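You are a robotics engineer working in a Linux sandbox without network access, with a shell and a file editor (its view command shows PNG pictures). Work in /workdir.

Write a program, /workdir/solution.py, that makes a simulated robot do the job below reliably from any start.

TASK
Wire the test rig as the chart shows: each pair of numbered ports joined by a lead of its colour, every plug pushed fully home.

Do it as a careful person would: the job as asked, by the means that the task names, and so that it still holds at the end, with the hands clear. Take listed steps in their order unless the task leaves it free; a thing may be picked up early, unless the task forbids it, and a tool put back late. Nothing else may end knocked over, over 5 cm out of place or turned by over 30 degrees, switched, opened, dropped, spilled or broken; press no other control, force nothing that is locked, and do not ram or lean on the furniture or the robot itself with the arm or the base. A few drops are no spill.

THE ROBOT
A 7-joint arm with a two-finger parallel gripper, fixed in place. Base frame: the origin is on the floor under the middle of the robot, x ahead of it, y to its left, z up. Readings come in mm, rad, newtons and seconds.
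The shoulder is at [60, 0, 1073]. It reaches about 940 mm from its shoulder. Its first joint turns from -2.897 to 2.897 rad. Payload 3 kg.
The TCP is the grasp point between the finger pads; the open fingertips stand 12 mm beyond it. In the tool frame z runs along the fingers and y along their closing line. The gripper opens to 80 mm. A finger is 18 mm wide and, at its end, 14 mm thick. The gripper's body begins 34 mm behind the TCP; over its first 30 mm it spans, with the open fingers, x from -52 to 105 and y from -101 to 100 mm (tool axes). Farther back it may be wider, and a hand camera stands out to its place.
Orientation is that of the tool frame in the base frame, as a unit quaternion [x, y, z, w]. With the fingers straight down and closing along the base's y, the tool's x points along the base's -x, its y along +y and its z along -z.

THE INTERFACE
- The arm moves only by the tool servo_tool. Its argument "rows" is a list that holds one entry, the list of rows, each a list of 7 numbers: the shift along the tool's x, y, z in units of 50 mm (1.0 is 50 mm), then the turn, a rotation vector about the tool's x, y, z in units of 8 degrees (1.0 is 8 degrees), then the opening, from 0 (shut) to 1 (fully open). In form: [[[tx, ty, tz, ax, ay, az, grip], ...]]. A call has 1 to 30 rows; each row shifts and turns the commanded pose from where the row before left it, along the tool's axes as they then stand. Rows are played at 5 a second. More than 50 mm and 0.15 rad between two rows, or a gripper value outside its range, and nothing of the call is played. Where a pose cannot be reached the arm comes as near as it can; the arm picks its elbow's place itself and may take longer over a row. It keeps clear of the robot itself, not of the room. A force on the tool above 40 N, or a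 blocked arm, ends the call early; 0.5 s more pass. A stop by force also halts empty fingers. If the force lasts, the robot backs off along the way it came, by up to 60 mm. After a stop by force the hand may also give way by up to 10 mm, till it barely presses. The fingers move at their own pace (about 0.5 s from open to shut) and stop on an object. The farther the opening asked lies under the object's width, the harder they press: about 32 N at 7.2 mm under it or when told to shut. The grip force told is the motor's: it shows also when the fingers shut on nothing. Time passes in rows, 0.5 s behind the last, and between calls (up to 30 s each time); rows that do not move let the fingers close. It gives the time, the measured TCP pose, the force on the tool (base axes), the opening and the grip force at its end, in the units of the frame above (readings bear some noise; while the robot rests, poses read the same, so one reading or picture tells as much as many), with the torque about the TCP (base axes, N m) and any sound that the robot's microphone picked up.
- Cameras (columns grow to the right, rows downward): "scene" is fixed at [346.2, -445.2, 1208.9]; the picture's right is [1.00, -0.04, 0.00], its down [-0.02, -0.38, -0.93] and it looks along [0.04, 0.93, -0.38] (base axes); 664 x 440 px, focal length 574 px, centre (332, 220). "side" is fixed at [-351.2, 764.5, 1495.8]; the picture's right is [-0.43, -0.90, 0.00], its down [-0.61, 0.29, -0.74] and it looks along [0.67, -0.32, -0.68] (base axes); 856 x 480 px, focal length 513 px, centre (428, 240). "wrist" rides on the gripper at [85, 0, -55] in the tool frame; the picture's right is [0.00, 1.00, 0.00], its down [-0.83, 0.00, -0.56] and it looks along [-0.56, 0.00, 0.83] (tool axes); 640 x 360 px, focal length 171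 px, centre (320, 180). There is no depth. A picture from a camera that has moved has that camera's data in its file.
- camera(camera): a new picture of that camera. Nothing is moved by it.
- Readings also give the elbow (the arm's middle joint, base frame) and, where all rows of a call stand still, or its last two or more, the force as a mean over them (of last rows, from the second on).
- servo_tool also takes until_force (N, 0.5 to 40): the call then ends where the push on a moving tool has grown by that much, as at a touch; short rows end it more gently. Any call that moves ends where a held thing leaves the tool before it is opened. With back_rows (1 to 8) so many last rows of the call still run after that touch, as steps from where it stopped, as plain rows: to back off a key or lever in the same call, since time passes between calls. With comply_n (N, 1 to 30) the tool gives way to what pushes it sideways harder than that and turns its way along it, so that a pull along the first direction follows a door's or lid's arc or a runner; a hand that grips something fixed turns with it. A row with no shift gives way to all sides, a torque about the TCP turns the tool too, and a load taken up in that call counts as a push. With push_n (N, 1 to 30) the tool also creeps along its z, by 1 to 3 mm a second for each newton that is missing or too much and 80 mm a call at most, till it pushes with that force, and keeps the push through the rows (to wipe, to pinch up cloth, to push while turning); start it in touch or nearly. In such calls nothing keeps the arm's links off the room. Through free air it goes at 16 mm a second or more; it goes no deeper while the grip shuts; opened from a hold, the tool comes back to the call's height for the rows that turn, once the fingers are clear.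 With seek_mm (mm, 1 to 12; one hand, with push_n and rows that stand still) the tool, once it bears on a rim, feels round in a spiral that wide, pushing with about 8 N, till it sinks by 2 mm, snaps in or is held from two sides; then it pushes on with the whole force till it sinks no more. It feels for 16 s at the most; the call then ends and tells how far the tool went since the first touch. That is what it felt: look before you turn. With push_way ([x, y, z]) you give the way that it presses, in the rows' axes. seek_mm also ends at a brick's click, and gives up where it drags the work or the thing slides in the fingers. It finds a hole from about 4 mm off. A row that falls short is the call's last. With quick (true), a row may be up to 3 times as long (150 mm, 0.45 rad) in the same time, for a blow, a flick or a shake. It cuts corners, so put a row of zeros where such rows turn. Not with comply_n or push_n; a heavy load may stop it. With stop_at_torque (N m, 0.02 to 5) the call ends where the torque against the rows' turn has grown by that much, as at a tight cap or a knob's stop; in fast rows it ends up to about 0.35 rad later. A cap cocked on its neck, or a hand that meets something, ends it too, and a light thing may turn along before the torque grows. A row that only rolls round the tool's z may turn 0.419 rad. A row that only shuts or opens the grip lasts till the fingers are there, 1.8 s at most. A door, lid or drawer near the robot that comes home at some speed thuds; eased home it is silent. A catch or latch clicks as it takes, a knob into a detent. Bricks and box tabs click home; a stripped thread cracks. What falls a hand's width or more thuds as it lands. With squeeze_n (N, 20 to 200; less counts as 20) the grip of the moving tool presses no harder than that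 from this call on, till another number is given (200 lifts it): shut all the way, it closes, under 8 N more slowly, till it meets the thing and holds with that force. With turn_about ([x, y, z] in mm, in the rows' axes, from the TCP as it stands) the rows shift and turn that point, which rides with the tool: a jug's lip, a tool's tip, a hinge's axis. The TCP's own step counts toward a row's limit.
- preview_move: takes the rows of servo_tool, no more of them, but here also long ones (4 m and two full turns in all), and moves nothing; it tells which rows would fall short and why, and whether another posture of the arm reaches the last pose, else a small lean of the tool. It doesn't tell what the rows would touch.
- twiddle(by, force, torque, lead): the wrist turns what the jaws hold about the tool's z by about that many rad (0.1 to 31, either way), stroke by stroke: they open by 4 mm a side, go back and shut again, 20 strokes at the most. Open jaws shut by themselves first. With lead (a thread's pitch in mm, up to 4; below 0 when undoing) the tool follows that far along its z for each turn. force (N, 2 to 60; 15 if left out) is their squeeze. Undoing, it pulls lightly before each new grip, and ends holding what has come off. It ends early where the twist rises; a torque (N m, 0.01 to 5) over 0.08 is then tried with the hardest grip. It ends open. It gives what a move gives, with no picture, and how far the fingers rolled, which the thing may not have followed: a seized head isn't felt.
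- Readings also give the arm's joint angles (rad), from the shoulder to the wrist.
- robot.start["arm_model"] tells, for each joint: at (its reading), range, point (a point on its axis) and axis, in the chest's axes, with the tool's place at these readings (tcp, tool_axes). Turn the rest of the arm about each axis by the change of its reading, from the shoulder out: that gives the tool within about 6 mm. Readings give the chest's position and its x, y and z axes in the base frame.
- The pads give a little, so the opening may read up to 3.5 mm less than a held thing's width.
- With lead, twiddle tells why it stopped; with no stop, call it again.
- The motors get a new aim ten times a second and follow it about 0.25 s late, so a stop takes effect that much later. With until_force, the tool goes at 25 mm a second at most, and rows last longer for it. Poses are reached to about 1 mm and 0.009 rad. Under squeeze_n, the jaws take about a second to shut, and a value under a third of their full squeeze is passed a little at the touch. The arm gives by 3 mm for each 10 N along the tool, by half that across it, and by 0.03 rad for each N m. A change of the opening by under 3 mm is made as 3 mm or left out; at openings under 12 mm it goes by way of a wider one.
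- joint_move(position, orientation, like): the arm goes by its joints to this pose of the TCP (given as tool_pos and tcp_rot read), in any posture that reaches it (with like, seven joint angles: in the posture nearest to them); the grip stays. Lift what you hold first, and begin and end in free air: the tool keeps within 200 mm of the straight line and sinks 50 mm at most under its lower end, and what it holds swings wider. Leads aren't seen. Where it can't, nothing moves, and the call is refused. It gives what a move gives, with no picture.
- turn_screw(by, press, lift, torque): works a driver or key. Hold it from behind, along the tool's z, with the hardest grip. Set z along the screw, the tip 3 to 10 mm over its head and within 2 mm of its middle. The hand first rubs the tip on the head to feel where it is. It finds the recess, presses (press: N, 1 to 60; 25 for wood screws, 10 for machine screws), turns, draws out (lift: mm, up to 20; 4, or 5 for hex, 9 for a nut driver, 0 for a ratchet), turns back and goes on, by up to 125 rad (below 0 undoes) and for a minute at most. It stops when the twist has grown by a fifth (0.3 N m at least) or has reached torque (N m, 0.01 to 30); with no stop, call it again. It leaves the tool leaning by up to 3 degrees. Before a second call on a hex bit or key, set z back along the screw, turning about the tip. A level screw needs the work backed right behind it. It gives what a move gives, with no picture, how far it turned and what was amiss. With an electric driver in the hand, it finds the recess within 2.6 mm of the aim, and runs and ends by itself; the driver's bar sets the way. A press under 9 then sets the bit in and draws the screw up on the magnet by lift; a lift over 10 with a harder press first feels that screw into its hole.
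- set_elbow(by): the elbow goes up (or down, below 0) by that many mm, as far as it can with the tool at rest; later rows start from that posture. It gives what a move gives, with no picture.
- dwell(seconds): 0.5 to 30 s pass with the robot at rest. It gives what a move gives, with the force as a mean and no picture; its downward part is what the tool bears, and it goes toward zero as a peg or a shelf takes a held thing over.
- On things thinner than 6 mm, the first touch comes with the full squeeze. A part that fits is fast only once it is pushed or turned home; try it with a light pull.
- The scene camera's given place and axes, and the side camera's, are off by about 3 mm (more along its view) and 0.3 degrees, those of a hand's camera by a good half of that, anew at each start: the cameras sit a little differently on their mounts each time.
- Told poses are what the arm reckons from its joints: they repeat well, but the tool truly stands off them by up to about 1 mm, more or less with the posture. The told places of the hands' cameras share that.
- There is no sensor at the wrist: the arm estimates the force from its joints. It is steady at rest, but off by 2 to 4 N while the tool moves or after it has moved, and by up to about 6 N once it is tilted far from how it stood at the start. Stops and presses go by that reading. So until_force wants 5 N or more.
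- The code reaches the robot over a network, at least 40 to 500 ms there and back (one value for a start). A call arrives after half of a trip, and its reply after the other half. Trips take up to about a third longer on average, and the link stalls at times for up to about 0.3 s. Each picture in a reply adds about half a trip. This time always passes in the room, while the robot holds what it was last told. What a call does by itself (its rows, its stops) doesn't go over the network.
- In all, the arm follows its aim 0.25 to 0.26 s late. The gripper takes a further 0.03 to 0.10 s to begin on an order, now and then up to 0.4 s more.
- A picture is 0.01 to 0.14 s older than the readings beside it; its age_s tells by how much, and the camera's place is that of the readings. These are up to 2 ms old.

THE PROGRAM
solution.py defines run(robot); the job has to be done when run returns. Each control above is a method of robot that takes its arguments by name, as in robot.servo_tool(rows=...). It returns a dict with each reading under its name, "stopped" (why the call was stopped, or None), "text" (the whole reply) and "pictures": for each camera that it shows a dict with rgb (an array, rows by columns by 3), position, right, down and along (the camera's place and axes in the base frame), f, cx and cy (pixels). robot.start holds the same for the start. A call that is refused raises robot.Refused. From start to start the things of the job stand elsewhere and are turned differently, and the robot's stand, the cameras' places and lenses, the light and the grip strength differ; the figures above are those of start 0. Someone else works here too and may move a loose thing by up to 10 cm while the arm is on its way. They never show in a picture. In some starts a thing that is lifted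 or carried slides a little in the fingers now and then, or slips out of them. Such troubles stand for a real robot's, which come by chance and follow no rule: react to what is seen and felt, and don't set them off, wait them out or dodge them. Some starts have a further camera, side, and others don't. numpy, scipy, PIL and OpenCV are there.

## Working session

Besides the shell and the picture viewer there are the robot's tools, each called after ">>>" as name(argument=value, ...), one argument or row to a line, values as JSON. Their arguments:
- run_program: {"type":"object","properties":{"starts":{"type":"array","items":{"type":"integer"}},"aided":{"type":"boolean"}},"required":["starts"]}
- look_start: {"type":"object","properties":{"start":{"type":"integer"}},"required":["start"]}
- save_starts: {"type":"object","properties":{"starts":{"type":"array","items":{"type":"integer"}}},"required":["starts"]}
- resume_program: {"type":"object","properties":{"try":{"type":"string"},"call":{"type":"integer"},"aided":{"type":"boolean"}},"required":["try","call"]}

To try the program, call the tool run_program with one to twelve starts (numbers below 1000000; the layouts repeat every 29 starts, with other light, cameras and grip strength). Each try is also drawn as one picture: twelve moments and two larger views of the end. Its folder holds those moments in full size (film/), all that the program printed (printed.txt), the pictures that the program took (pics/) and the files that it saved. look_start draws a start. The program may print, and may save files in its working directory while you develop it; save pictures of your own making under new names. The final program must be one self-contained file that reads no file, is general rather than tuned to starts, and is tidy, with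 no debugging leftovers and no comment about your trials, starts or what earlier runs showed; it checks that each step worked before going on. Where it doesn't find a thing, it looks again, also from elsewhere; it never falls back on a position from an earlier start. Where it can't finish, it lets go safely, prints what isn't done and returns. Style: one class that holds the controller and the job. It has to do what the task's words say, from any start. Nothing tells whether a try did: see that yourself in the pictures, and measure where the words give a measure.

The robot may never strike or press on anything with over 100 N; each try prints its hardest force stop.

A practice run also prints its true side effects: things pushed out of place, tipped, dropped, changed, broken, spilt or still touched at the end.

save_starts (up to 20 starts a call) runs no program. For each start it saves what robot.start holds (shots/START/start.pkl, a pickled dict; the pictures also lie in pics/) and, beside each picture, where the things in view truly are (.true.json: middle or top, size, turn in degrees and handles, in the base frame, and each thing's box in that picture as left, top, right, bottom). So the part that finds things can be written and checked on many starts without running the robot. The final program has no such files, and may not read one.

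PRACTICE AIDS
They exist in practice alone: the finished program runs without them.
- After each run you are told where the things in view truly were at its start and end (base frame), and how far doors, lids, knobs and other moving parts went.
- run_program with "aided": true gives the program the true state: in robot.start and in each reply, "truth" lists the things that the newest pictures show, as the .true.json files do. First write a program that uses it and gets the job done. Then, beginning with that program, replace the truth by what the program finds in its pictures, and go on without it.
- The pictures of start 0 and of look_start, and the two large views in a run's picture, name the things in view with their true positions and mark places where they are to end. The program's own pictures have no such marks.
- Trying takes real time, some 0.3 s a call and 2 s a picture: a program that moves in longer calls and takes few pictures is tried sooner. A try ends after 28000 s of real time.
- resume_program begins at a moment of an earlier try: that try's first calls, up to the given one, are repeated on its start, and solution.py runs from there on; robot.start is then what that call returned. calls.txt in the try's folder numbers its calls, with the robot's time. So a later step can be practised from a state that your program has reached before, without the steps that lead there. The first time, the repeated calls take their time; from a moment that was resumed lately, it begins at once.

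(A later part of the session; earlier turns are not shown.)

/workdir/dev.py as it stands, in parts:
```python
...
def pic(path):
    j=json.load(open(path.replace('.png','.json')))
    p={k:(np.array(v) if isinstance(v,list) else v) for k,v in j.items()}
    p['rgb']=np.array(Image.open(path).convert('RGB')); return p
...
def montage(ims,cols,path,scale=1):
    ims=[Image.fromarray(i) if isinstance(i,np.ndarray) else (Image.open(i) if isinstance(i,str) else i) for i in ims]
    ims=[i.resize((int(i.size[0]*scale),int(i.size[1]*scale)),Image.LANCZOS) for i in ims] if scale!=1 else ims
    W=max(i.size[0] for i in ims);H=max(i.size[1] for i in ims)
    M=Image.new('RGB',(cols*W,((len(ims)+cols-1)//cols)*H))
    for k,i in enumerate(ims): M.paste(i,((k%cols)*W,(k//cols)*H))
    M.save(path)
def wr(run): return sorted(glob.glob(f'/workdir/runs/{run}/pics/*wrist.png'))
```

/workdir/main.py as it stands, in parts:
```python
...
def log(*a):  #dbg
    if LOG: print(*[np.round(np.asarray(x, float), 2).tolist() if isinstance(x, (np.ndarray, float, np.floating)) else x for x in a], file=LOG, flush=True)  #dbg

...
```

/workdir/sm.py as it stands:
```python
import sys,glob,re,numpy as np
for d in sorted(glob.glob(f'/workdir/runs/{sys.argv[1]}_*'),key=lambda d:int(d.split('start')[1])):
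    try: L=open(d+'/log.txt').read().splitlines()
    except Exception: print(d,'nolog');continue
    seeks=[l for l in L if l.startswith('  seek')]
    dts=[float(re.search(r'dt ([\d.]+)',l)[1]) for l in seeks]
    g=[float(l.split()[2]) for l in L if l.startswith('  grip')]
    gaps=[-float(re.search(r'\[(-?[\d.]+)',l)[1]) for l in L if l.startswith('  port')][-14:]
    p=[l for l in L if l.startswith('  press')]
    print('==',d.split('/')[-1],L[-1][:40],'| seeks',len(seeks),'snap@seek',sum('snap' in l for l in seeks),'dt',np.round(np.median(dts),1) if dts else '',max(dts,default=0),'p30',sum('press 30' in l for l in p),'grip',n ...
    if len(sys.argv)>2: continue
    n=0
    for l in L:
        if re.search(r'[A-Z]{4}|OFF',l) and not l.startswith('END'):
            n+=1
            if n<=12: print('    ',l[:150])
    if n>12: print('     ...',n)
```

>>> run_program(
  starts=[2,6,9,12,14,19],
)

```text
start 2: the program ran to its end; ended at 746 s after 417 calls; force stops 0; side effects: none; picture: runs/010_start2/film.png
truly, at the start (base frame, mm): red lead middle [240.0, 595.0, 744.0]; red plug middle [298.0, 528.0, 746.0], turned 54.0 degrees; red plug middle [335.0, 548.0, 746.0], turned -174.0 degrees; red lead middle [629.0, 275.0, 743.0]; red plug middle [532.0, 272.0, 746.0], turned -129.0 degrees; red plug middle [540.0, 313.0, 746.0], turned 91.0 degrees; blue lead middle [158.0, 608.0, 743.0]; blue plug middle [178.0, 507.0, 746.0], turned 134.0 degrees; blue plug middle [217.0, 524.0, 746.0], turned 137.0 degrees; green lead middle [429.0, 362.0, 743.0]; green plug middle [327.0, 376.0, 746.0], turned -162.0 degrees; green plug middle [341.0, 415.0, 746.0], turned 146.0 degrees; blue lead middle [792.0, 251.0, 743.0]; blue plug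 middle [692.0, 275.0, 746.0], turned -124.0 degrees; blue plug middle [710.0, 313.0, 746.0], turned 171.0 degrees; red lead middle [176.0, 697.0, 743.0]
truly, at the end (base frame, mm): red lead middle [329.0, 541.0, 753.0]; red plug middle [312.0, 655.0, 766.0], turned -145.0 degrees; red plug middle [432.0, 535.0, 766.0], turned -74.0 degrees; red lead middle [517.0, 319.0, 750.0]; red plug middle [566.0, 401.0, 766.0], turned 129.0 degrees; red plug middle [595.0, 373.0, 766.0], turned -22.0 degrees; blue lead middle [349.0, 480.0, 753.0]; blue plug middle [452.0, 513.0, 766.0], turned 111.0 degrees; blue plug middle [382.0, 585.0, 766.0], turned 26.0 degrees; green lead middle [422.0, 452.0, 763.0]; green plug middle [404.0, 563.0, 766.0], turned 6.0 degrees; green plug middle [524.0, 443.0, 766.0], turned 135.0 degrees; blue lead middle [444.0, 397.0, 762.0]; blue plug middle [545.0, 422.0, 766.0], turned -45.0 degrees; blue plug middle [474.0, 493.0, 766.0], turned 156.0 degrees; red lead middle [281.0, 552.0, 751.0]
The rig is wired.

start 6: the program ran to its end; ended at 742 s after 379 calls; force stops 0; side effects: none; picture: runs/010_start6/film.png
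truly, at the start (base frame, mm): red lead middle [215.0, 651.0, 745.0]; red plug middle [213.0, 549.0, 746.0], turned 10.0 degrees; red plug middle [254.0, 554.0, 746.0], turned 13.0 degrees; red lead middle [501.0, 225.0, 743.0]; red plug middle [457.0, 318.0, 746.0], turned 22.0 degrees; red plug middle [498.0, 328.0, 746.0], turned -170.0 degrees; blue lead middle [229.0, 663.0, 746.0]; blue plug middle [315.0, 605.0, 746.0], turned -50.0 degrees; blue plug middle [330.0, 644.0, 746.0], turned 60.0 degrees; green lead middle [330.0, 395.0, 743.0]; green plug middle [251.0, 461.0, 746.0], turned 165.0 degrees; green plug middle [284.0, 487.0, 746.0], turned 113.0 degrees; blue lead middle [609.0, 279.0, 743.0]; blue plug middle [558.0, 368.0, 746.0], turned 137.0 degrees; blue plug middle [598.0, 381.0, 746.0], turned 123.0 degrees; red lead middle [177.0, 725.0, 745.0]
truly, at the end (base frame, mm): red lead middle [286.0, 618.0, 759.0]; red plug middle [361.0, 677.0, 766.0], turned 135.0 degrees; red plug middle [333.0, 705.0, 766.0], turned -45.0 degrees; red lead middle [506.0, 394.0, 751.0]; red plug middle [566.0, 472.0, 766.0], turned -51.0 degrees; red plug middle [595.0, 443.0, 766.0], turned -38.0 degrees; blue lead middle [378.0, 551.0, 770.0]; blue plug middle [382.0, 655.0, 766.0], turned 128.0 degrees; blue plug middle [453.0, 585.0, 766.0], turned 135.0 degrees; green lead middle [413.0, 530.0, 765.0]; green plug middle [404.0, 634.0, 766.0], turned -48.0 degrees; green plug middle [524.0, 514.0, 766.0], turned -68.0 degrees; blue lead middle [445.0, 476.0, 761.0]; blue plug middle [474.0, 564.0, 766.0], turned -44.0 degrees; blue plug middle [545.0, 493.0, 766.0], turned 14.0 degrees; red lead middle [310.0, 601.0, 759.0]
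The rig is wired.

start 9: the program ran to its end; ended at 1014 s after 550 calls; force stops 0; side effects: none; picture: runs/010_start9/film.png
truly, at the start (base frame, mm): red lead middle [489.0, -40.0, 743.0]; red plug middle [430.0, -124.0, 746.0], turned 22.0 degrees; red plug middle [468.0, -141.0, 746.0], turned 35.0 degrees; red lead middle [132.0, -391.0, 743.0]; red plug middle [193.0, -308.0, 746.0], turned 5.0 degrees; red plug middle [221.0, -340.0, 746.0], turned 21.0 degrees; blue lead middle [572.0, -111.0, 743.0]; blue plug middle [520.0, -197.0, 746.0], turned 74.0 degrees; blue plug middle [558.0, -215.0, 746.0], turned 108.0 degrees; green lead middle [322.0, -254.0, 743.0]; green plug middle [379.0, -168.0, 746.0], turned 82.0 degrees; green plug middle [408.0, -198.0, 746.0], turned 30.0 degrees; blue lead middle [258.0, -520.0, 743.0]; blue plug middle [297.0, -425.0, 746.0], turned 85.0 degrees; blue plug middle [332.0, -448.0, 746.0], turned 71.0 degrees; red lead middle [681.0, -79.0, 743.0]
truly, at the end (base frame, mm): red lead middle [576.0, -207.0, 766.0]; red plug middle [599.0, -227.0, 766.0], turned -134.0 degrees; red plug middle [571.0, -255.0, 766.0], turned -140.0 degrees; red lead middle [296.0, -403.0, 763.0]; red plug middle [365.0, -460.0, 766.0], turned -134.0 degrees; red plug middle [337.0, -489.0, 766.0], turned -97.0 degrees; blue lead middle [452.0, -250.0, 752.0]; blue plug middle [549.0, -276.0, 766.0], turned 35.0 degrees; blue plug middle [479.0, -347.0, 766.0], turned -134.0 degrees; green lead middle [405.0, -293.0, 750.0]; green plug middle [528.0, -298.0, 766.0], turned -47.0 degrees; green plug middle [408.0, -418.0, 766.0], turned -14.0 degrees; blue lead middle [353.0, -334.0, 752.0]; blue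 plug middle [457.0, -368.0, 766.0], turned 140.0 degrees; blue plug middle [387.0, -439.0, 766.0], turned 42.0 degrees; red lead middle [504.0, -213.0, 753.0]
The rig is wired.

start 12: the program ran to its end; ended at 834 s after 394 calls; force stops 0; side effects: none; picture: runs/010_start12/film.png
truly, at the start (base frame, mm): red lead middle [181.0, 674.0, 743.0]; red plug middle [233.0, 597.0, 746.0], turned 69.0 degrees; red plug middle [262.0, 628.0, 746.0], turned -155.0 degrees; red lead middle [482.0, 296.0, 743.0]; red plug middle [402.0, 339.0, 746.0], turned -150.0 degrees; red plug middle [430.0, 371.0, 746.0], turned 81.0 degrees; blue lead middle [37.0, 746.0, 743.0]; blue plug middle [117.0, 681.0, 746.0], turned 175.0 degrees; blue plug middle [136.0, 719.0, 746.0], turned 83.0 degrees; green lead middle [404.0, 383.0, 743.0]; green plug middle [302.0, 392.0, 746.0], turned -158.0 degrees; green plug middle [314.0, 433.0, 746.0], turned 146.0 degrees; blue lead middle [602.0, 321.0, 743.0]; blue plug middle [505.0, 356.0, 746.0], turned 178.0 degrees; blue plug middle [527.0, 392.0, 746.0], turned 165.0 degrees; red lead middle [222.0, 782.0, 743.0]
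truly, at the end (base frame, mm): red lead middle [244.0, 699.0, 756.0]; red plug middle [326.0, 712.0, 766.0], turned -36.0 degrees; red plug middle [298.0, 740.0, 766.0], turned 84.0 degrees; red lead middle [481.0, 431.0, 752.0]; red plug middle [531.0, 507.0, 766.0], turned 146.0 degrees; red plug middle [559.0, 479.0, 766.0], turned 84.0 degrees; blue lead middle [336.0, 590.0, 766.0]; blue plug middle [418.0, 620.0, 766.0], turned -47.0 degrees; blue plug middle [347.0, 691.0, 766.0], turned -43.0 degrees; green lead middle [364.0, 544.0, 753.0]; green plug middle [369.0, 669.0, 766.0], turned -35.0 degrees; green plug middle [488.0, 549.0, 766.0], turned -53.0 degrees; blue lead middle [410.0, 492.0, 750.0]; blue plug middle [439.0, 599.0, 766.0], turned 129.0 degrees; blue plug middle [510.0, 528.0, 766.0], turned -44.0 degrees; red lead middle [330.0, 652.0, 757.0]
The rig is wired.

start 14: the program ran to its end; ended at 915 s after 438 calls; force stops 0; side effects: none; picture: runs/010_start14/film.png
truly, at the start (base frame, mm): red lead middle [505.0, 327.0, 744.0]; red plug middle [510.0, 223.0, 746.0], turned -3.0 degrees; red plug middle [547.0, 235.0, 746.0], turned 17.0 degrees; red lead middle [478.0, -183.0, 745.0]; red plug middle [408.0, -104.0, 746.0], turned 112.0 degrees; red plug middle [448.0, -90.0, 746.0], turned 168.0 degrees; blue lead middle [470.0, 327.0, 743.0]; blue plug middle [430.0, 238.0, 746.0], turned 170.0 degrees; blue plug middle [467.0, 221.0, 746.0], turned 15.0 degrees; green lead middle [459.0, -36.0, 743.0]; green plug middle [499.0, 48.0, 746.0], turned 119.0 degrees; green plug middle [538.0, 34.0, 746.0], turned 19.0 degrees; blue lead middle [628.0, -197.0, 743.0]; blue plug middle [574.0,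 -111.0, 746.0], turned 117.0 degrees; blue plug middle [613.0, -94.0, 746.0], turned 104.0 degrees; red lead middle [699.0, 482.0, 743.0]
truly, at the end (base frame, mm): red lead middle [567.0, 203.0, 755.0]; red plug middle [634.0, 123.0, 766.0], turned 89.0 degrees; red plug middle [634.0, 293.0, 766.0], turned 106.0 degrees; red lead middle [539.0, 243.0, 755.0]; red plug middle [634.0, 223.0, 766.0], turned -90.0 degrees; red plug middle [634.0, 263.0, 766.0], turned -22.0 degrees; blue lead middle [552.0, 131.0, 765.0]; blue plug middle [634.0, 93.0, 766.0], turned -91.0 degrees; blue plug middle [634.0, 193.0, 766.0], turned -54.0 degrees; green lead middle [546.0, 70.0, 752.0]; green plug middle [634.0, -7.0, 766.0], turned -90.0 degrees; green plug middle [634.0, 163.0, 766.0], turned -80.0 degrees; blue lead middle [536.0, 16.0, 753.0]; blue plug middle [634.0, 63.0, 766.0], turned 107.0 degrees; blue plug middle [634.0, -37.0, 766.0], turned 96.0 degrees; red lead middle [543.0, -56.0, 757.0]
The rig is wired.

start 19: the program ran to its end; ended at 839 s after 393 calls; force stops 0; side effects: none; picture: runs/010_start19/film.png
truly, at the start (base frame, mm): red lead middle [112.0, 550.0, 743.0]; red plug middle [133.0, 450.0, 746.0], turned 70.0 degrees; red plug middle [171.0, 466.0, 746.0], turned 82.0 degrees; red lead middle [582.0, 151.0, 743.0]; red plug middle [485.0, 183.0, 746.0], turned 108.0 degrees; red plug middle [506.0, 219.0, 746.0], turned 118.0 degrees; blue lead middle [194.0, 636.0, 745.0]; blue plug middle [228.0, 541.0, 746.0], turned 123.0 degrees; blue plug middle [265.0, 561.0, 746.0], turned 55.0 degrees; green lead middle [388.0, 223.0, 743.0]; green plug middle [304.0, 282.0, 746.0], turned 170.0 degrees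; green plug middle [334.0, 311.0, 746.0], turned 118.0 degrees; blue lead middle [546.0, 249.0, 743.0]; blue plug middle [445.0, 268.0, 746.0], turned -174.0 degrees; blue plug middle [462.0, 307.0, 746.0], turned 172.0 degrees; red lead middle [89.0, 676.0, 743.0]
truly, at the end (base frame, mm): red lead middle [256.0, 506.0, 760.0]; red plug middle [298.0, 599.0, 766.0], turned -44.0 degrees; red plug middle [326.0, 571.0, 766.0], turned -112.0 degrees; red lead middle [464.0, 297.0, 762.0]; red plug middle [559.0, 337.0, 766.0], turned -45.0 degrees; red plug middle [530.0, 365.0, 766.0], turned -10.0 degrees; blue lead middle [315.0, 444.0, 752.0]; blue plug middle [418.0, 479.0, 766.0], turned -89.0 degrees; blue plug middle [347.0, 549.0, 766.0], turned 25.0 degrees; green lead middle [365.0, 409.0, 758.0]; green plug middle [489.0, 408.0, 766.0], turned 124.0 degrees; green plug middle [369.0, 528.0, 766.0], turned 136.0 degrees; blue lead middle [411.0, 351.0, 760.0]; blue plug middle [510.0, 387.0, 766.0], turned -46.0 degrees; blue plug middle [439.0, 457.0, 766.0], turned -70.0 degrees; red lead middle [275.0, 505.0, 761.0]
The rig is wired.
```

```bash
cd /workdir && python sm.py 010
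```

```text
== 010_start2 END 745.4 [] | seeks 14 snap@seek 3 dt 7.4 11.3 p30 3 grip 31.95 gaps -1.26 2.11
== 010_start6 END 741.7 [] | seeks 14 snap@seek 5 dt 8.2 11.2 p30 1 grip 37.9 gaps -0.3 0.89
     OFF 117.5 [2.3, 1.34, 2.28] [0.733, 0.815, 0.246, 1.545, -0.23, 0.85, 0.267] [0.2, 0.4, -0.9]
     OFF 325.0 [2.24, 1.7, 2.38] [0.719, 0.803, 0.211, 1.555, -0.195, 0.85, 0.216] [-0.3, 1.2, 0.3]
     OFF 478.7 [1.36, 1.44, 2.38] [1.121, 0.894, -0.009, 1.365, 0.031, 0.923, 0.311] [-0.2, 0.9, -0.7]
     OFF 692.2 [2.64, 1.1, 2.48] [0.995, 0.918, 0.213, 1.353, -0.218, 0.894, 0.475] [-0.2, 1.2, -1.4]
     OFF 731.0 [2.3, 1.0, 1.9] [1.203, 1.042, 0.0, 1.206, 0.016, 0.902, 0.405] [-0.7, 0.7, -1.0]
== 010_start9 END 1014.3 [] | seeks 15 snap@seek 4 dt 5.8 10.8 p30 2 grip 37.95 gaps -0.59 0.65
     elbow REFUSED
     FAILED mate 12 None
     UNPLUG 12 [0.2, -0.2, -0.9] 10.6 None
     OFF 570.6 [2.1, -1.4, 1.7] [-1.033, 0.443, 0.045, 2.197, -0.072, 0.529, -0.154] [0.3, -0.8, 0.6]
       TOUCHED at 8.2
     FAILED first 2
       TOUCHED at 8.4
     FAILED first 2
       TOUCHED at 8.4
     FAILED first 2
       TOUCHED at 8.3
     FAILED first 2
     ... 18
== 010_start12 END 833.1 [] | seeks 14 snap@seek 6 dt 8.2 17.9 p30 4 grip 43.05 gaps -0.47 2.3
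     SETTLE 2 3.18
     SETTLE 4 2.02
== 010_start14 END 914.9 [] | seeks 14 snap@seek 1 dt 7.5 15.0 p30 2 grip 41.9 gaps -0.06 0.9
     elbow REFUSED
     DRAW OUT [-360.0, -28.0]
     OFF 834.7 [-0.5, -0.48, -3.84] [-0.649, 0.105, 0.03, 1.834, 0.0, 1.206, -0.614] [-1.0, -0.6, 1.0]
== 010_start19 END 838.5 [] | seeks 14 snap@seek 3 dt 7.7 11.8 p30 2 grip 28.200000000000003 gaps -0.54 1.42
     OFF 214.9 [1.7, 2.24, 1.94] [0.733, 0.536, 0.143, 2.04, -0.122, 0.602, 0.169] [0.1, -1.5, -0.9]
     OFF 518.7 [0.82, 0.3, -5.86] [2.859, 0.48, -1.737, 1.993, 0.503, 1.271, 2.021] [0.1, -1.5, -2.7]
     OFF 521.1 [-63.42, 92.44, -6.16] [2.859, 0.478, -1.737, 1.993, 0.501, 1.271, 2.012] [0.1, -1.6, -2.7]
     elbow REFUSED
     elbow REFUSED
```

```bash
cd /workdir && awk '$1>495 && $1<545' runs/010_start19/joints.txt | cut -c1-100; grep -B1 -A1 REFUSED runs/010_start9/log.txt runs/010_start14/log.txt | cut -c1-200; grep -i -A2 "refus" runs/010_start19/calls.txt | head -5; grep -h 'seek' runs/010_start12/log.txt runs/010_start6/log.txt | cut -c1-100
```

```text
496.0 [101.0, 566.0, 908.0] [1.43, 0.39, 0.02, 1.95, 0.2, 1.05, 0.54] 0.0 [1.2, -0.8, -0.3] None []
504.2 [180.0, 495.0, 814.0] [1.9, 0.43, -0.51, 2.34, 0.46, 0.47, 2.08] 30.1 [-1.4, -1.8, -1.2] None 
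506.2 [236.0, 525.0, 814.0] [1.88, 0.56, -0.6, 2.17, 0.57, 0.58, 1.92] 30.1 [0.2, -0.9, 0.8] None []
508.8 [224.0, 548.0, 776.0] [1.9, 0.69, -0.57, 2.09, 0.69, 0.53, 1.9] 22.1 [1.7, -0.2, 0.1] None []
510.5 [224.0, 548.0, 755.0] [1.87, 0.74, -0.53, 2.07, 0.72, 0.5, 1.88] 22.1 [2.4, -0.7, 0.1] None []
511.7 [224.0, 548.0, 755.0] [1.87, 0.74, -0.53, 2.07, 0.72, 0.5, 1.88] 10.9 [2.5, -0.7, 0.2] None []
513.7 [224.0, 548.0, 785.0] [1.9, 0.67, -0.58, 2.09, 0.66, 0.54, 1.92] 10.9 [1.0, 0.5, -0.5] None []
517.3 [201.0, 525.0, 1110.0] [2.86, 0.48, -1.74, 1.99, 0.5, 1.27, 2.02] 10.9 [0.2, -1.5, -2.7] None 
518.7 [202.0, 525.0, 1109.0] [2.86, 0.48, -1.74, 1.99, 0.5, 1.27, 2.02] 10.9 [0.1, -1.5, -2.7] None 
519.8 [202.0, 525.0, 1109.0] [2.86, 0.48, -1.74, 1.99, 0.5, 1.27, 2.01] 10.9 [0.0, -1.5, -2.8] None 
521.1 [202.0, 525.0, 1109.0] [2.86, 0.48, -1.74, 1.99, 0.5, 1.27, 2.01] 10.9 [0.1, -1.6, -2.7] None 
522.6 [202.0, 525.0, 1109.0] [2.86, 0.48, -1.74, 1.99, 0.5, 1.27, 2.01] 10.9 [0.0, -1.7, -2.7] None 
529.4 [395.0, 483.0, 856.0] [1.81, 0.66, -0.87, 2.04, 0.71, 0.78, -0.28] 10.7 [1.1, -0.8, -0.4] None
530.6 [420.0, 479.0, 832.0] [1.71, 0.72, -0.81, 1.99, 0.75, 0.76, -0.34] 10.7 [0.1, -0.9, -1.0] None
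531.6 [419.0, 479.0, 832.0] [1.71, 0.72, -0.81, 1.98, 0.75, 0.77, -0.34] 10.7 [-0.2, -1.3, -0.9] Non
534.4 [400.0, 460.0, 776.0] [1.67, 0.78, -0.73, 2.02, 0.82, 0.72, -0.39] 10.7 [-0.2, -1.3, 0.3] None
542.9 [409.0, 470.0, 776.0] [1.63, 0.8, -0.71, 1.96, 0.8, 0.75, -0.37] 10.7 [-1.0, -3.9, 1.3] stoppe
runs/010_start9/log.txt-  grip 10.6 38.0 [0.38, -0.02, -0.2] [-0.3, -0.3, 0.4] [0.11, 0.63, -0.298, 2.159, 0.428, 0.382, 1.838]
runs/010_start9/log.txt:elbow REFUSED
runs/010_start9/log.txt-elbow [2.17, -0.59, -1.88, 1.57, -0.56, 1.4, 1.13] [2.43, -0.37, -2.29, 1.59, -0.28, 1.31, 0.97] [0.81, 0.16, 0.04] 1.4 None
--
runs/010_start9/log.txt-  grip 11.2 38.3 [-0.35, 0.19, 0.6] [0.3, -1.5, 0.1] [-0.981, 0.574, 0.571, 2.4, -0.894, 0.382, -3.173]
runs/010_start9/log.txt:elbow REFUSED
runs/010_start9/log.txt-elbow [-2.34, -0.3, 2.2, 1.7, 0.25, 1.26, 0.59] [-2.69, -0.22, 2.61, 1.71, 0.11, 1.25, 0.68] [-0.48, -0.33, 0.14] 1.5 None
--
runs/010_start14/log.txt-  grip 10.9 41.5 [0.35, 0.06, 0.26] [-1.5, 0.5, 1.2] [-0.658, 0.415, 0.26, 2.62, -0.731, 0.159, -1.677]
runs/010_start14/log.txt:elbow REFUSED
runs/010_start14/log.txt-elbow [-1.46, -0.95, 1.63, 1.39, 0.95, 1.62, 0.29] [-2.06, -0.39, 2.76, 1.46, 0.15, 1.32, 0.69] [-0.09, -0.23, 0.8] 2.7 None
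  seek 11 start [-0.03, -0.17, 0.0] err [7.82, -0.24, 0.7] dt 3.8 ang [0.22, 0.6, 0.05]  it sank and
  seek 8 start [-0.08, 0.23, -0.11] err [8.8, -0.07, 0.33] dt 10.4 ang [0.58, 0.31, -0.07]  it sank 
  seek 14 start [-0.21, 0.18, -0.26] err [11.97, -0.08, 0.31] dt 6.5 ang [0.23, 0.47, 0.26]  it sank
  seek 9 start [-0.26, 0.06, 0.39] err [12.38, 0.08, -0.45] dt 8.3 ang [0.44, 1.1, 0.01]  it sank an
  seek 10 start [-0.44, -0.25, 0.62] err [9.29, -0.27, -0.37] dt 10.2 ang [1.1, 0.8, -0.63]  it sank
  seek 5 start [-0.36, 0.15, -0.04] err [12.4, 0.4, 0.27] dt 12.0 ang [-0.04, 0.78, -0.95]  it sank 
  seek 12 start [-0.41, -0.22, 0.64] err [12.07, -0.41, -0.11] dt 9.5 ang [-0.18, 0.81, 0.17]  it sa
  seek 13 start [-0.49, -0.45, -0.4] err [8.64, -0.02, -1.04] dt 8.1 ang [-0.76, 0.48, -0.23]  it sa
  seek 1 start [-0.35, -0.23, -0.27] err [10.78, 0.23, -0.88] dt 17.9 ang [0.08, 1.79, 0.97]  10.9 
  seek 6 start [0.09, 0.58, 0.39] err [7.95, 0.13, 0.39] dt 7.6 ang [-0.65, 0.05, -0.66]  it sank an
  seek 2 start [-0.21, -0.01, 0.38] err [9.25, 0.1, 0.45] dt 10.6 ang [0.83, 2.18, -0.76]  it sank a
  seek 3 start [0.28, -0.42, -0.08] err [11.62, 0.23, 0.31] dt 5.5 ang [-0.29, 0.39, -0.06]  it sank
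  seek 4 start [-0.1, 0.41, 0.64] err [8.5, -0.04, 0.58] dt 4.3 ang [-0.29, 0.91, -0.17]  it sank an
  seek 7 start [-0.03, 0.17, 0.43] err [12.8, -0.11, 0.3] dt 7.0 ang [0.08, 0.44, 0.19]  it sank and
  seek 11 start [-0.13, 0.04, 0.02] err [8.15, 0.38, 0.62] dt 4.3 ang [-0.05, 0.58, 0.31]  it sank a
  seek 8 start [-0.06, -0.05, 0.19] err [12.75, 0.6, 0.79] dt 8.0 ang [0.56, 0.04, 0.2]  it sank and
  seek 12 start [0.07, 0.07, 0.11] err [10.11, 0.33, 0.2] dt 9.0 ang [-0.72, 0.61, 0.23]  it sank an
  seek 13 start [-0.59, -0.06, -0.4] err [8.69, 0.24, -0.56] dt 11.1 ang [1.03, 0.55, -1.19]  it san
  seek 14 start [-0.08, 0.12, -0.15] err [8.49, -0.14, -0.22] dt 10.3 ang [0.51, 0.55, -0.48]  it sa
  seek 9 start [0.06, 0.03, -0.03] err [10.42, 0.61, -0.51] dt 11.2 ang [0.4, 0.34, -0.43]  it sank 
  seek 10 start [0.65, 0.28, -0.13] err [9.58, 0.4, 0.04] dt 9.1 ang [-1.33, 1.71, 0.17]  it sank an
  seek 5 start [0.67, -0.0, -0.48] err [12.92, 0.26, -0.35] dt 4.5 ang [0.05, 0.46, 0.1]  it sank an
  seek 4 start [0.2, 0.02, 0.19] err [8.15, 0.26, 0.48] dt 2.9 ang [0.3, 0.47, -0.0]  it sank and be
  seek 7 start [0.45, 0.47, -0.04] err [13.09, 0.32, -0.21] dt 4.9 ang [-0.2, 0.66, -0.13]  it sank 
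  seek 6 start [0.24, 0.14, 0.18] err [9.12, 0.27, -0.52] dt 8.5 ang [0.05, 0.37, 0.12]  it sank and
  seek 1 start [-0.0, 0.19, -0.28] err [11.21, -0.15, -0.96] dt 6.1 ang [-0.04, 0.55, -0.51]  it san
  seek 3 start [-0.14, -0.06, -0.03] err [12.9, 0.32, -0.22] dt 6.7 ang [0.05, 0.45, -0.06]  it sank
  seek 2 start [0.23, -0.42, -0.62] err [12.22, 0.06, -0.14] dt 8.4 ang [0.52, 0.37, 0.37]  it sank 
```

```bash
cd /workdir && grep -v '^  press\|^  port\|^elbow\|^chart' runs/010_start9/log.txt | cut -c1-210 | awk '/FAILED mate/{f=1} {a[NR]=$0} f&&!p{for(i=NR-9;i<NR;i++)print a[i];p=1} f{print}' | grep -v '^  grip\|^  held\|^  seek' | head -52; ls runs/010_start9/*.jpg | xargs -n1 basename | tr '\n' ' '
```

```text
options [(-0.1, 170, 197, (11, 12)), (-0.0, 170, 197, (8, 13)), (0.9, 170, 197, (1, 2)), (1.1, 168, 239, (11, 12))]
landing 74.89 11 [350.0, 140.0]
pick 59 419.3 red [167.95, 196.97] h 6.0 yaw 86.94 rise -1.98 shape [0.98, 0.93] hemmed 0.0 tcp 14.5 0.0
mate 61 [350.0, 140.0] [(196, 234, 1.08, 2.9, 8.9), (324, 170, 0.97, 0.9, 3.2)]
mate 62 [350.0, 140.0] [(196, 234, 1.08, 2.9, 8.9), (322, 171, 0.97, 0.9, 3.3)]
mate 63 [350.0, 140.0] [(196, 234, 1.08, 2.9, 8.9), (322, 171, 0.97, 1.1, 3.5)]
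FAILED mate 12 None
survey 67 476.6 edge 287.0 loose 5 [('r', -146, 205, 1.07, 1.1, 320), ('r', 268, 270, 1.03, 0.8, 316), ('r', -161, 183, 1.02, 1.1, 320), ('r', 197, 233, 0.98, 0.8, 316), ('r', 322, 170, 0.93, -1.0, 0)]
landing 73.54 12 [410.0, 120.0]
UNPLUG 12 [0.2, -0.2, -0.9] 10.6 None
mate 69 [410.0, 120.0] [(196, 234, 1.02, 12.9, 32.9), (268, 270, 1.01, 19.3, 39.3), (388, 140, 1.05, 0.8, 2.3)]
pick 71 539.8 red [387.81, 140.81] h 6.0 yaw -79.86 rise -0.55 shape [0.93, 0.96] hemmed 0.0 tcp 14.5 0.0
OFF 570.6 [2.1, -1.4, 1.7] [-1.033, 0.443, 0.045, 2.197, -0.072, 0.529, -0.154] [0.3, -0.8, 0.6]
survey 76 580.4 edge 287.0 loose 4 [('r', -146, 204, 1.06, 1.1, 320), ('r', 196, 234, 1.07, 0.9, 320), ('r', -160, 182, 1.03, 1.1, 320), ('r', 269, 270, 1.0, 0.9, 320)]
options [(0.0, 196, 234, (8, 13)), (0.9, 196, 234, (1, 2)), (1.2, 269, 270, (8, 13)), (2.2, 269, 270, (1, 2))]
landing 74.89 8 [250.0, 140.0]
pick 78 590.9 red [194.22, 233.33] h 6.0 yaw 134.84 rise -1.36 shape [0.92, 0.94] hemmed 0.0 tcp 14.5 0.0
mate 80 [250.0, 140.0] [(226, 169, 1.08, 0.8, 2.7)]
pick 82 635.1 red [225.98, 170.79] h 6.0 yaw -91.03 rise -1.42 shape [0.98, 0.98] hemmed 0.0 tcp 14.5 0.0
survey 87 677.2 edge 287.0 loose 2 [('r', -146, 204, 1.07, 1.2, 320), ('r', -160, 182, 1.04, 1.2, 320)]
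options [(4.2, -146, 204, (1, 2)), (5.0, -160, 182, (1, 2))]
landing 74.89 1 [-390.0, 140.0]
pick 89 686.3 red [-145.45, 205.25] h 6.0 yaw -69.13 rise -2.21 shape [0.97, 0.97] hemmed 0.18 tcp 14.5 0.0
  TOUCHED at 8.2
FAILED first 2
survey 93 702.7 edge 287.0 loose 2 [('r', -146, 204, 1.07, 1.2, 320), ('r', -160, 182, 1.04, 1.2, 320)]
options [(4.6, -160, 182, (1, 2)), (7.1, -146, 204, (1, 2))]
landing 74.89 1 [-390.0, 140.0]
pick 95 711.1 red [-159.56, 182.97] h 6.0 yaw -74.87 rise -0.67 shape [0.95, 0.93] hemmed 0.15 tcp 14.5 0.0
  TOUCHED at 8.4
FAILED first 2
survey 99 728.6 edge 287.0 loose 2 [('r', -146, 204, 1.06, 1.2, 320), ('r', -160, 182, 1.05, 1.2, 320)]
options [(7.2, -146, 204, (1, 2)), (7.7, -160, 182, (1, 2))]
landing 74.89 1 [-390.0, 140.0]
pick 101 737.4 red [-145.6, 205.33] h 6.0 yaw -69.26 rise -2.16 shape [0.99, 0.97] hemmed 0.18 tcp 14.5 0.0
  TOUCHED at 8.4
FAILED first 2
survey 105 755.3 edge 287.0 loose 2 [('r', -146, 204, 1.07, 1.1, 320), ('r', -160, 182, 1.06, 1.1, 320)]
options [(7.5, -160, 182, (1, 2)), (10.1, -146, 204, (1, 2))]
landing 74.89 1 [-390.0, 140.0]
pick 107 764.0 red [-159.49, 183.12] h 6.0 yaw -75.79 rise -0.74 shape [0.99, 0.93] hemmed 0.14 tcp 14.5 0.0
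  TOUCHED at 8.3
FAILED first 2
survey 111 781.7 edge 287.0 loose 2 [('r', -146, 204, 1.06, 1.2, 324), ('r', -160, 182, 1.06, 1.2, 324)]
options [(10.2, -146, 204, (1, 2)), (10.8, -160, 182, (1, 2))]
landing 74.89 1 [-390.0, 140.0]
pick 113 790.2 red [-145.94, 205.35] h 6.0 yaw -69.36 rise -2.11 shape [0.96, 0.95] hemmed 0.19 tcp 14.5 0.0
  TOUCHED at 8.3
FAILED first 2
survey 117 808.3 edge 287.0 loose 2 [('r', -146, 204, 1.06, 1.1, 324), ('r', -160, 182, 1.05, 1.1, 324)]
options [(10.6, -160, 182, (1, 2))]
landing 74.89 1 [-390.0, 140.0]
map013.jpg map017.jpg map024.jpg map028.jpg map035.jpg map039.jpg map046.jpg map050.jpg map057.jpg map061.jpg map062.jpg map063.jpg map067.jpg map069.jpg map076.jpg map080.jpg map087.jpg map093.jpg map099.jpg map105.jpg map111.jpg map117.jpg map123.jpg map127.jpg map131.jpg map132.jpg 
```

```bash
cd /workdir && cat > mm.py <<'E'
from dev import *
import sys
r=sys.argv[1];x0,x1=int(sys.argv[2])+550,int(sys.argv[3])+550
ims=[np.array(Image.open(f'runs/{r}/map{int(n):03d}.jpg'))[40:420,x0:x1] for n in sys.argv[4:]]
montage(ims,max(1,min(len(ims),1700//(x1-x0))),'v/a.png')
E
python mm.py 010_start9 -350 450 57 61 87 132; tail -32 runs/010_start9/log.txt | grep -v '^  press\|^  port\|^elbow\|^chart' | cut -c1-170
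```

```text
options [(2.6, -192, 150, (1, 2)), (4.0, -2, 155, (1, 2)), (6.0, 413, 97, (1, 2)), (7.1, 194, 132, (1, 2))]
landing 74.89 1 [-390.0, 140.0]
pick 129 903.1 red [-195.63, 148.86] h 6.0 yaw 253.06 rise -1.67 shape [0.96, 0.99] hemmed 0.0 tcp 14.5 0.0
  grip 11.2 38.3 [-0.35, 0.19, 0.6] [0.3, -1.5, 0.1] [-0.981, 0.574, 0.571, 2.4, -0.894, 0.382, -3.173]
  held 130 [0.17, -0.27, -9.2] 0.34 shape 0.89 expected [0.0, -9.1] -1.67 change 0.13 opening 11.2
  seek 2 start [-0.43, -0.59, 0.14] err [8.97, 0.66, -1.0] dt 10.8 ang [0.86, 1.05, -0.28]  it sank and bears again, or 11.2 
mate 131 [-390.0, 140.0] []
mate 132 [-390.0, 140.0] [(-376, 128, 0.98, 1.4, 2.6)]
pick 134 975.9 red [-377.37, 132.44] h 6.75 yaw 190.71 rise 8.19 shape [0.97, 0.99] hemmed 0.0 tcp 15.25 0.0
  grip 10.8 38.2 [0.04, 0.02, -0.35] [0.0, -1.0, 1.2] [-0.333, 0.689, 0.3, 2.019, -0.396, 0.489, -2.321]
  held 135 [0.01, -0.93, -8.16] 6.37 shape 0.93 expected [0.0, -8.15] 8.19 change 0.1 opening 10.8
  seek 3 start [0.12, 0.53, 0.13] err [13.04, 0.09, -1.12] dt 6.5 ang [0.1, 0.85, -0.14]  it sank and bears again, or 10.8 snap
END 1014.3 []
```

View /workdir/v/a.png

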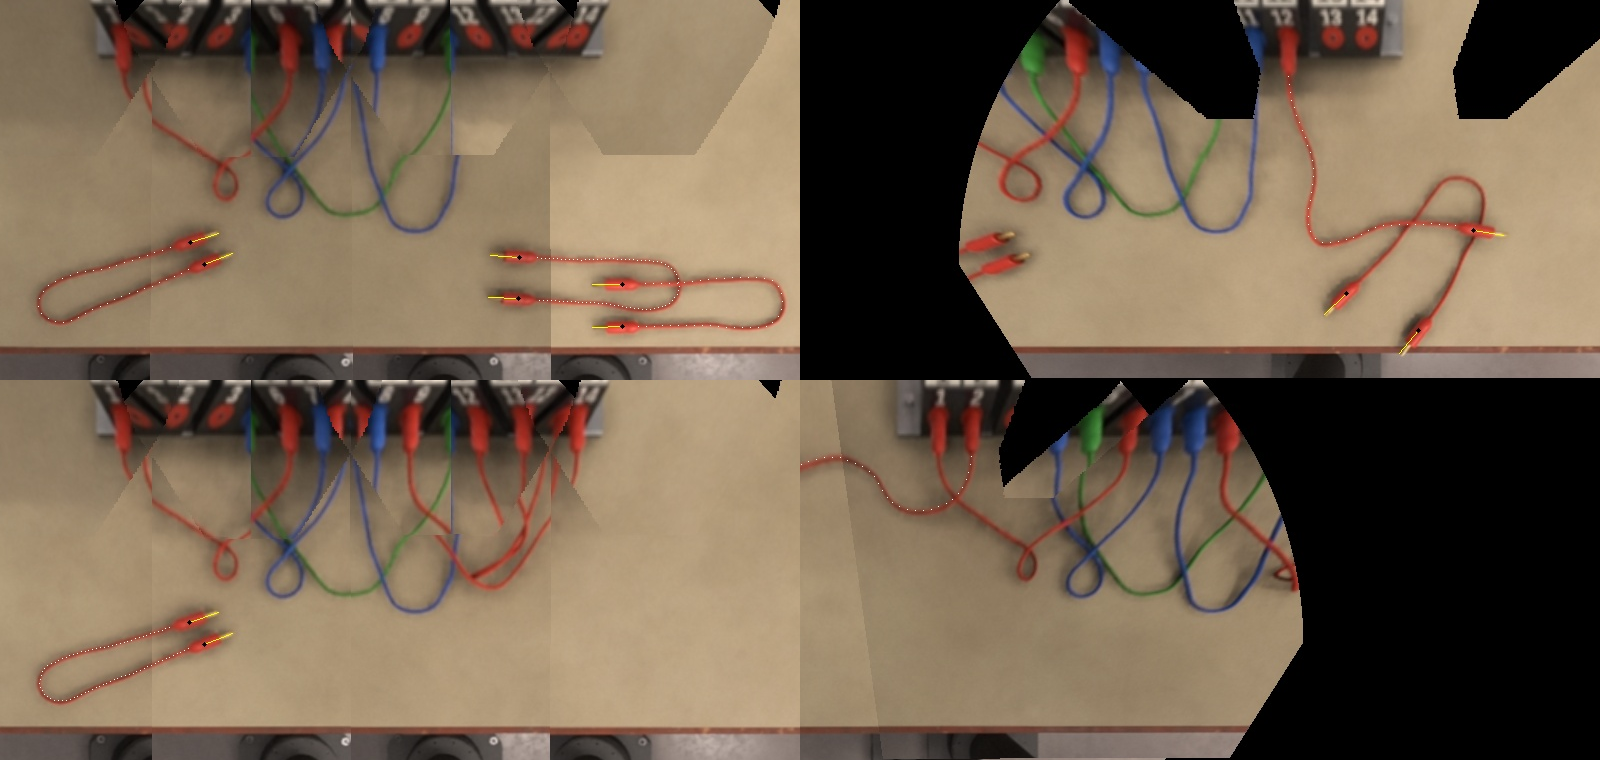

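```bash
cd /workdir && grep -h '^  port\|SETTLE' runs/010_start12/log.txt | cut -c1-60 | tr '\n' '|'; echo; grep -h '^  port' runs/010_start2/log.txt | cut -c1-60| tr '\n' '|'; echo; grep -B3 -A6 DRAW runs/010_start14/log.txt | cut -c1-230; python - <<'E'
from dev import *
import re
ims=[]
for r in ('010_start12','010_start2'):
    ns=sorted({int(l.split()[2]) for l in open(f'runs/{r}/log.txt') if l.startswith('  port')})[:3]
    ims+=[pic(wr(r)[n])['rgb'][70:200,230:410] for n in ns]
montage(ims,3,'v/b.png',3)
E
ls runs/010_start14/*.jpg | tail -5
```

```text
  port 2 73 [-3.18, -0.41, -0.0] shape 0.78|SETTLE 2 3.18|  port 1 91 [-0.36, -0.15, -0.0] shape 0.69|  port 2 91 [-0.39, -0.11, -0.0] shape 0.76|  port 3 91 [-0.36, -0.24, -0.0] shape 0.72|  port 4 92 [-2.3, -0.23, 0.0] shape 0.73|  port 5 92 [0.47, -0.56, -0.0] shape 0.68|  port 6 92 [-0.96, -0.07, -0.0] shape 0.62|  port 7 93 [-0.66, 0.11, 0.0] shape 0.66|  port 8 93 [-0.81, -0.66, 0.0] shape 0.77|  port 9 93 [-0.17, -0.53, -0.0] shape 0.79|  port 10 94 [-0.41, -0.31, -0.0] shape 0.79|  port 11 94 [-0.98, -0.19, 0.0] shape 0.69|  port 12 94 [-0.13, -0.54, -0.0] shape 0.8|  port 13 95 [-0.21, -0.38, -0.0] shape 0.76|  port 14 95 [-0.11, -0.72, -0.0] shape 0.77|  port 4 96 [-2.02, -0.52, 0.0] shape 0.75|SETTLE 4 2.02|  port 4 97 [-0.89, -0.04, 0.0] shape 0.75|
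  port 1 108 [1.58, -0.41, -0.0] shape 0.65|  port 2 108 [1.24, -0.31, -0.0] shape 0.73|  port 3 108 [1.26, -0.32, -0.0] shape 0.68|  port 4 109 [-0.2, -0.41, 0.0] shape 0.66|  port 5 109 [0.49, -0.85, -0.0] shape 0.76|  port 6 109 [0.49, -0.78, -0.0] shape 0.67|  port 7 110 [-2.11, 0.15, 0.0] shape 0.64|  port 8 110 [-0.95, -0.36, 0.0] shape 0.71|  port 9 110 [-0.14, -0.82, -0.0] shape 0.73|  port 10 111 [-0.64, 0.05, -0.0] shape 0.8|  port 11 111 [-1.74, -0.02, 0.0] shape 0.69|  port 12 111 [-1.04, -0.43, -0.0] shape 0.75|  port 13 112 [-1.59, -0.03, -0.0] shape 0.72|  port 14 112 [-1.52, 0.04, -0.0] shape 0.74|  port 7 113 [-1.75, 0.05, 0.0] shape 0.73|
elbow [0.02, 0.12, 0.35, 2.36, 0.08, 0.95, 0.33] [0.35, 0.11, 0.03, 2.36, 0.13, 0.96, 0.29] [0.45, -0.94, -0.01] 1.8 None
survey 100 750.0 edge 288.0 loose 2 [('r', -314, -22, 1.11, 6.6, 316), ('r', -308, -64, 1.09, 6.6, 316)]
options []
DRAW OUT [-360.0, -28.0]
  grip 2.0 42.2 [0.59, -0.04, 1.66] [-2.8, -1.3, 6.0] [0.506, 1.1, 0.171, 1.187, -0.199, 0.873, -0.855]
survey 104 802.3 edge 287.0 loose 2 [('r', -335, 185, 1.1, 0.9, 320), ('r', -459, 83, 1.12, 0.9, 320)]
options [(0.7, -459, 83, (8, 13)), (0.8, -335, 185, (8, 13))]
landing 74.89 13 [420.0, 140.0]
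pick 106 813.6 red [-459.33, 83.27] h 6.0 yaw 161.36 rise -0.04 shape [0.97, 0.97] hemmed 0.0 tcp 14.5 0.0
  grip 10.9 42.1 [-0.39, -0.53, -0.34] [-0.8, 0.3, 2.2] [0.517, 1.084, 0.422, 1.299, -0.496, 0.867, -1.763]
runs/010_start14/map086.jpg
runs/010_start14/map090.jpg
runs/010_start14/map100.jpg
runs/010_start14/map104.jpg
runs/010_start14/map108.jpg
```

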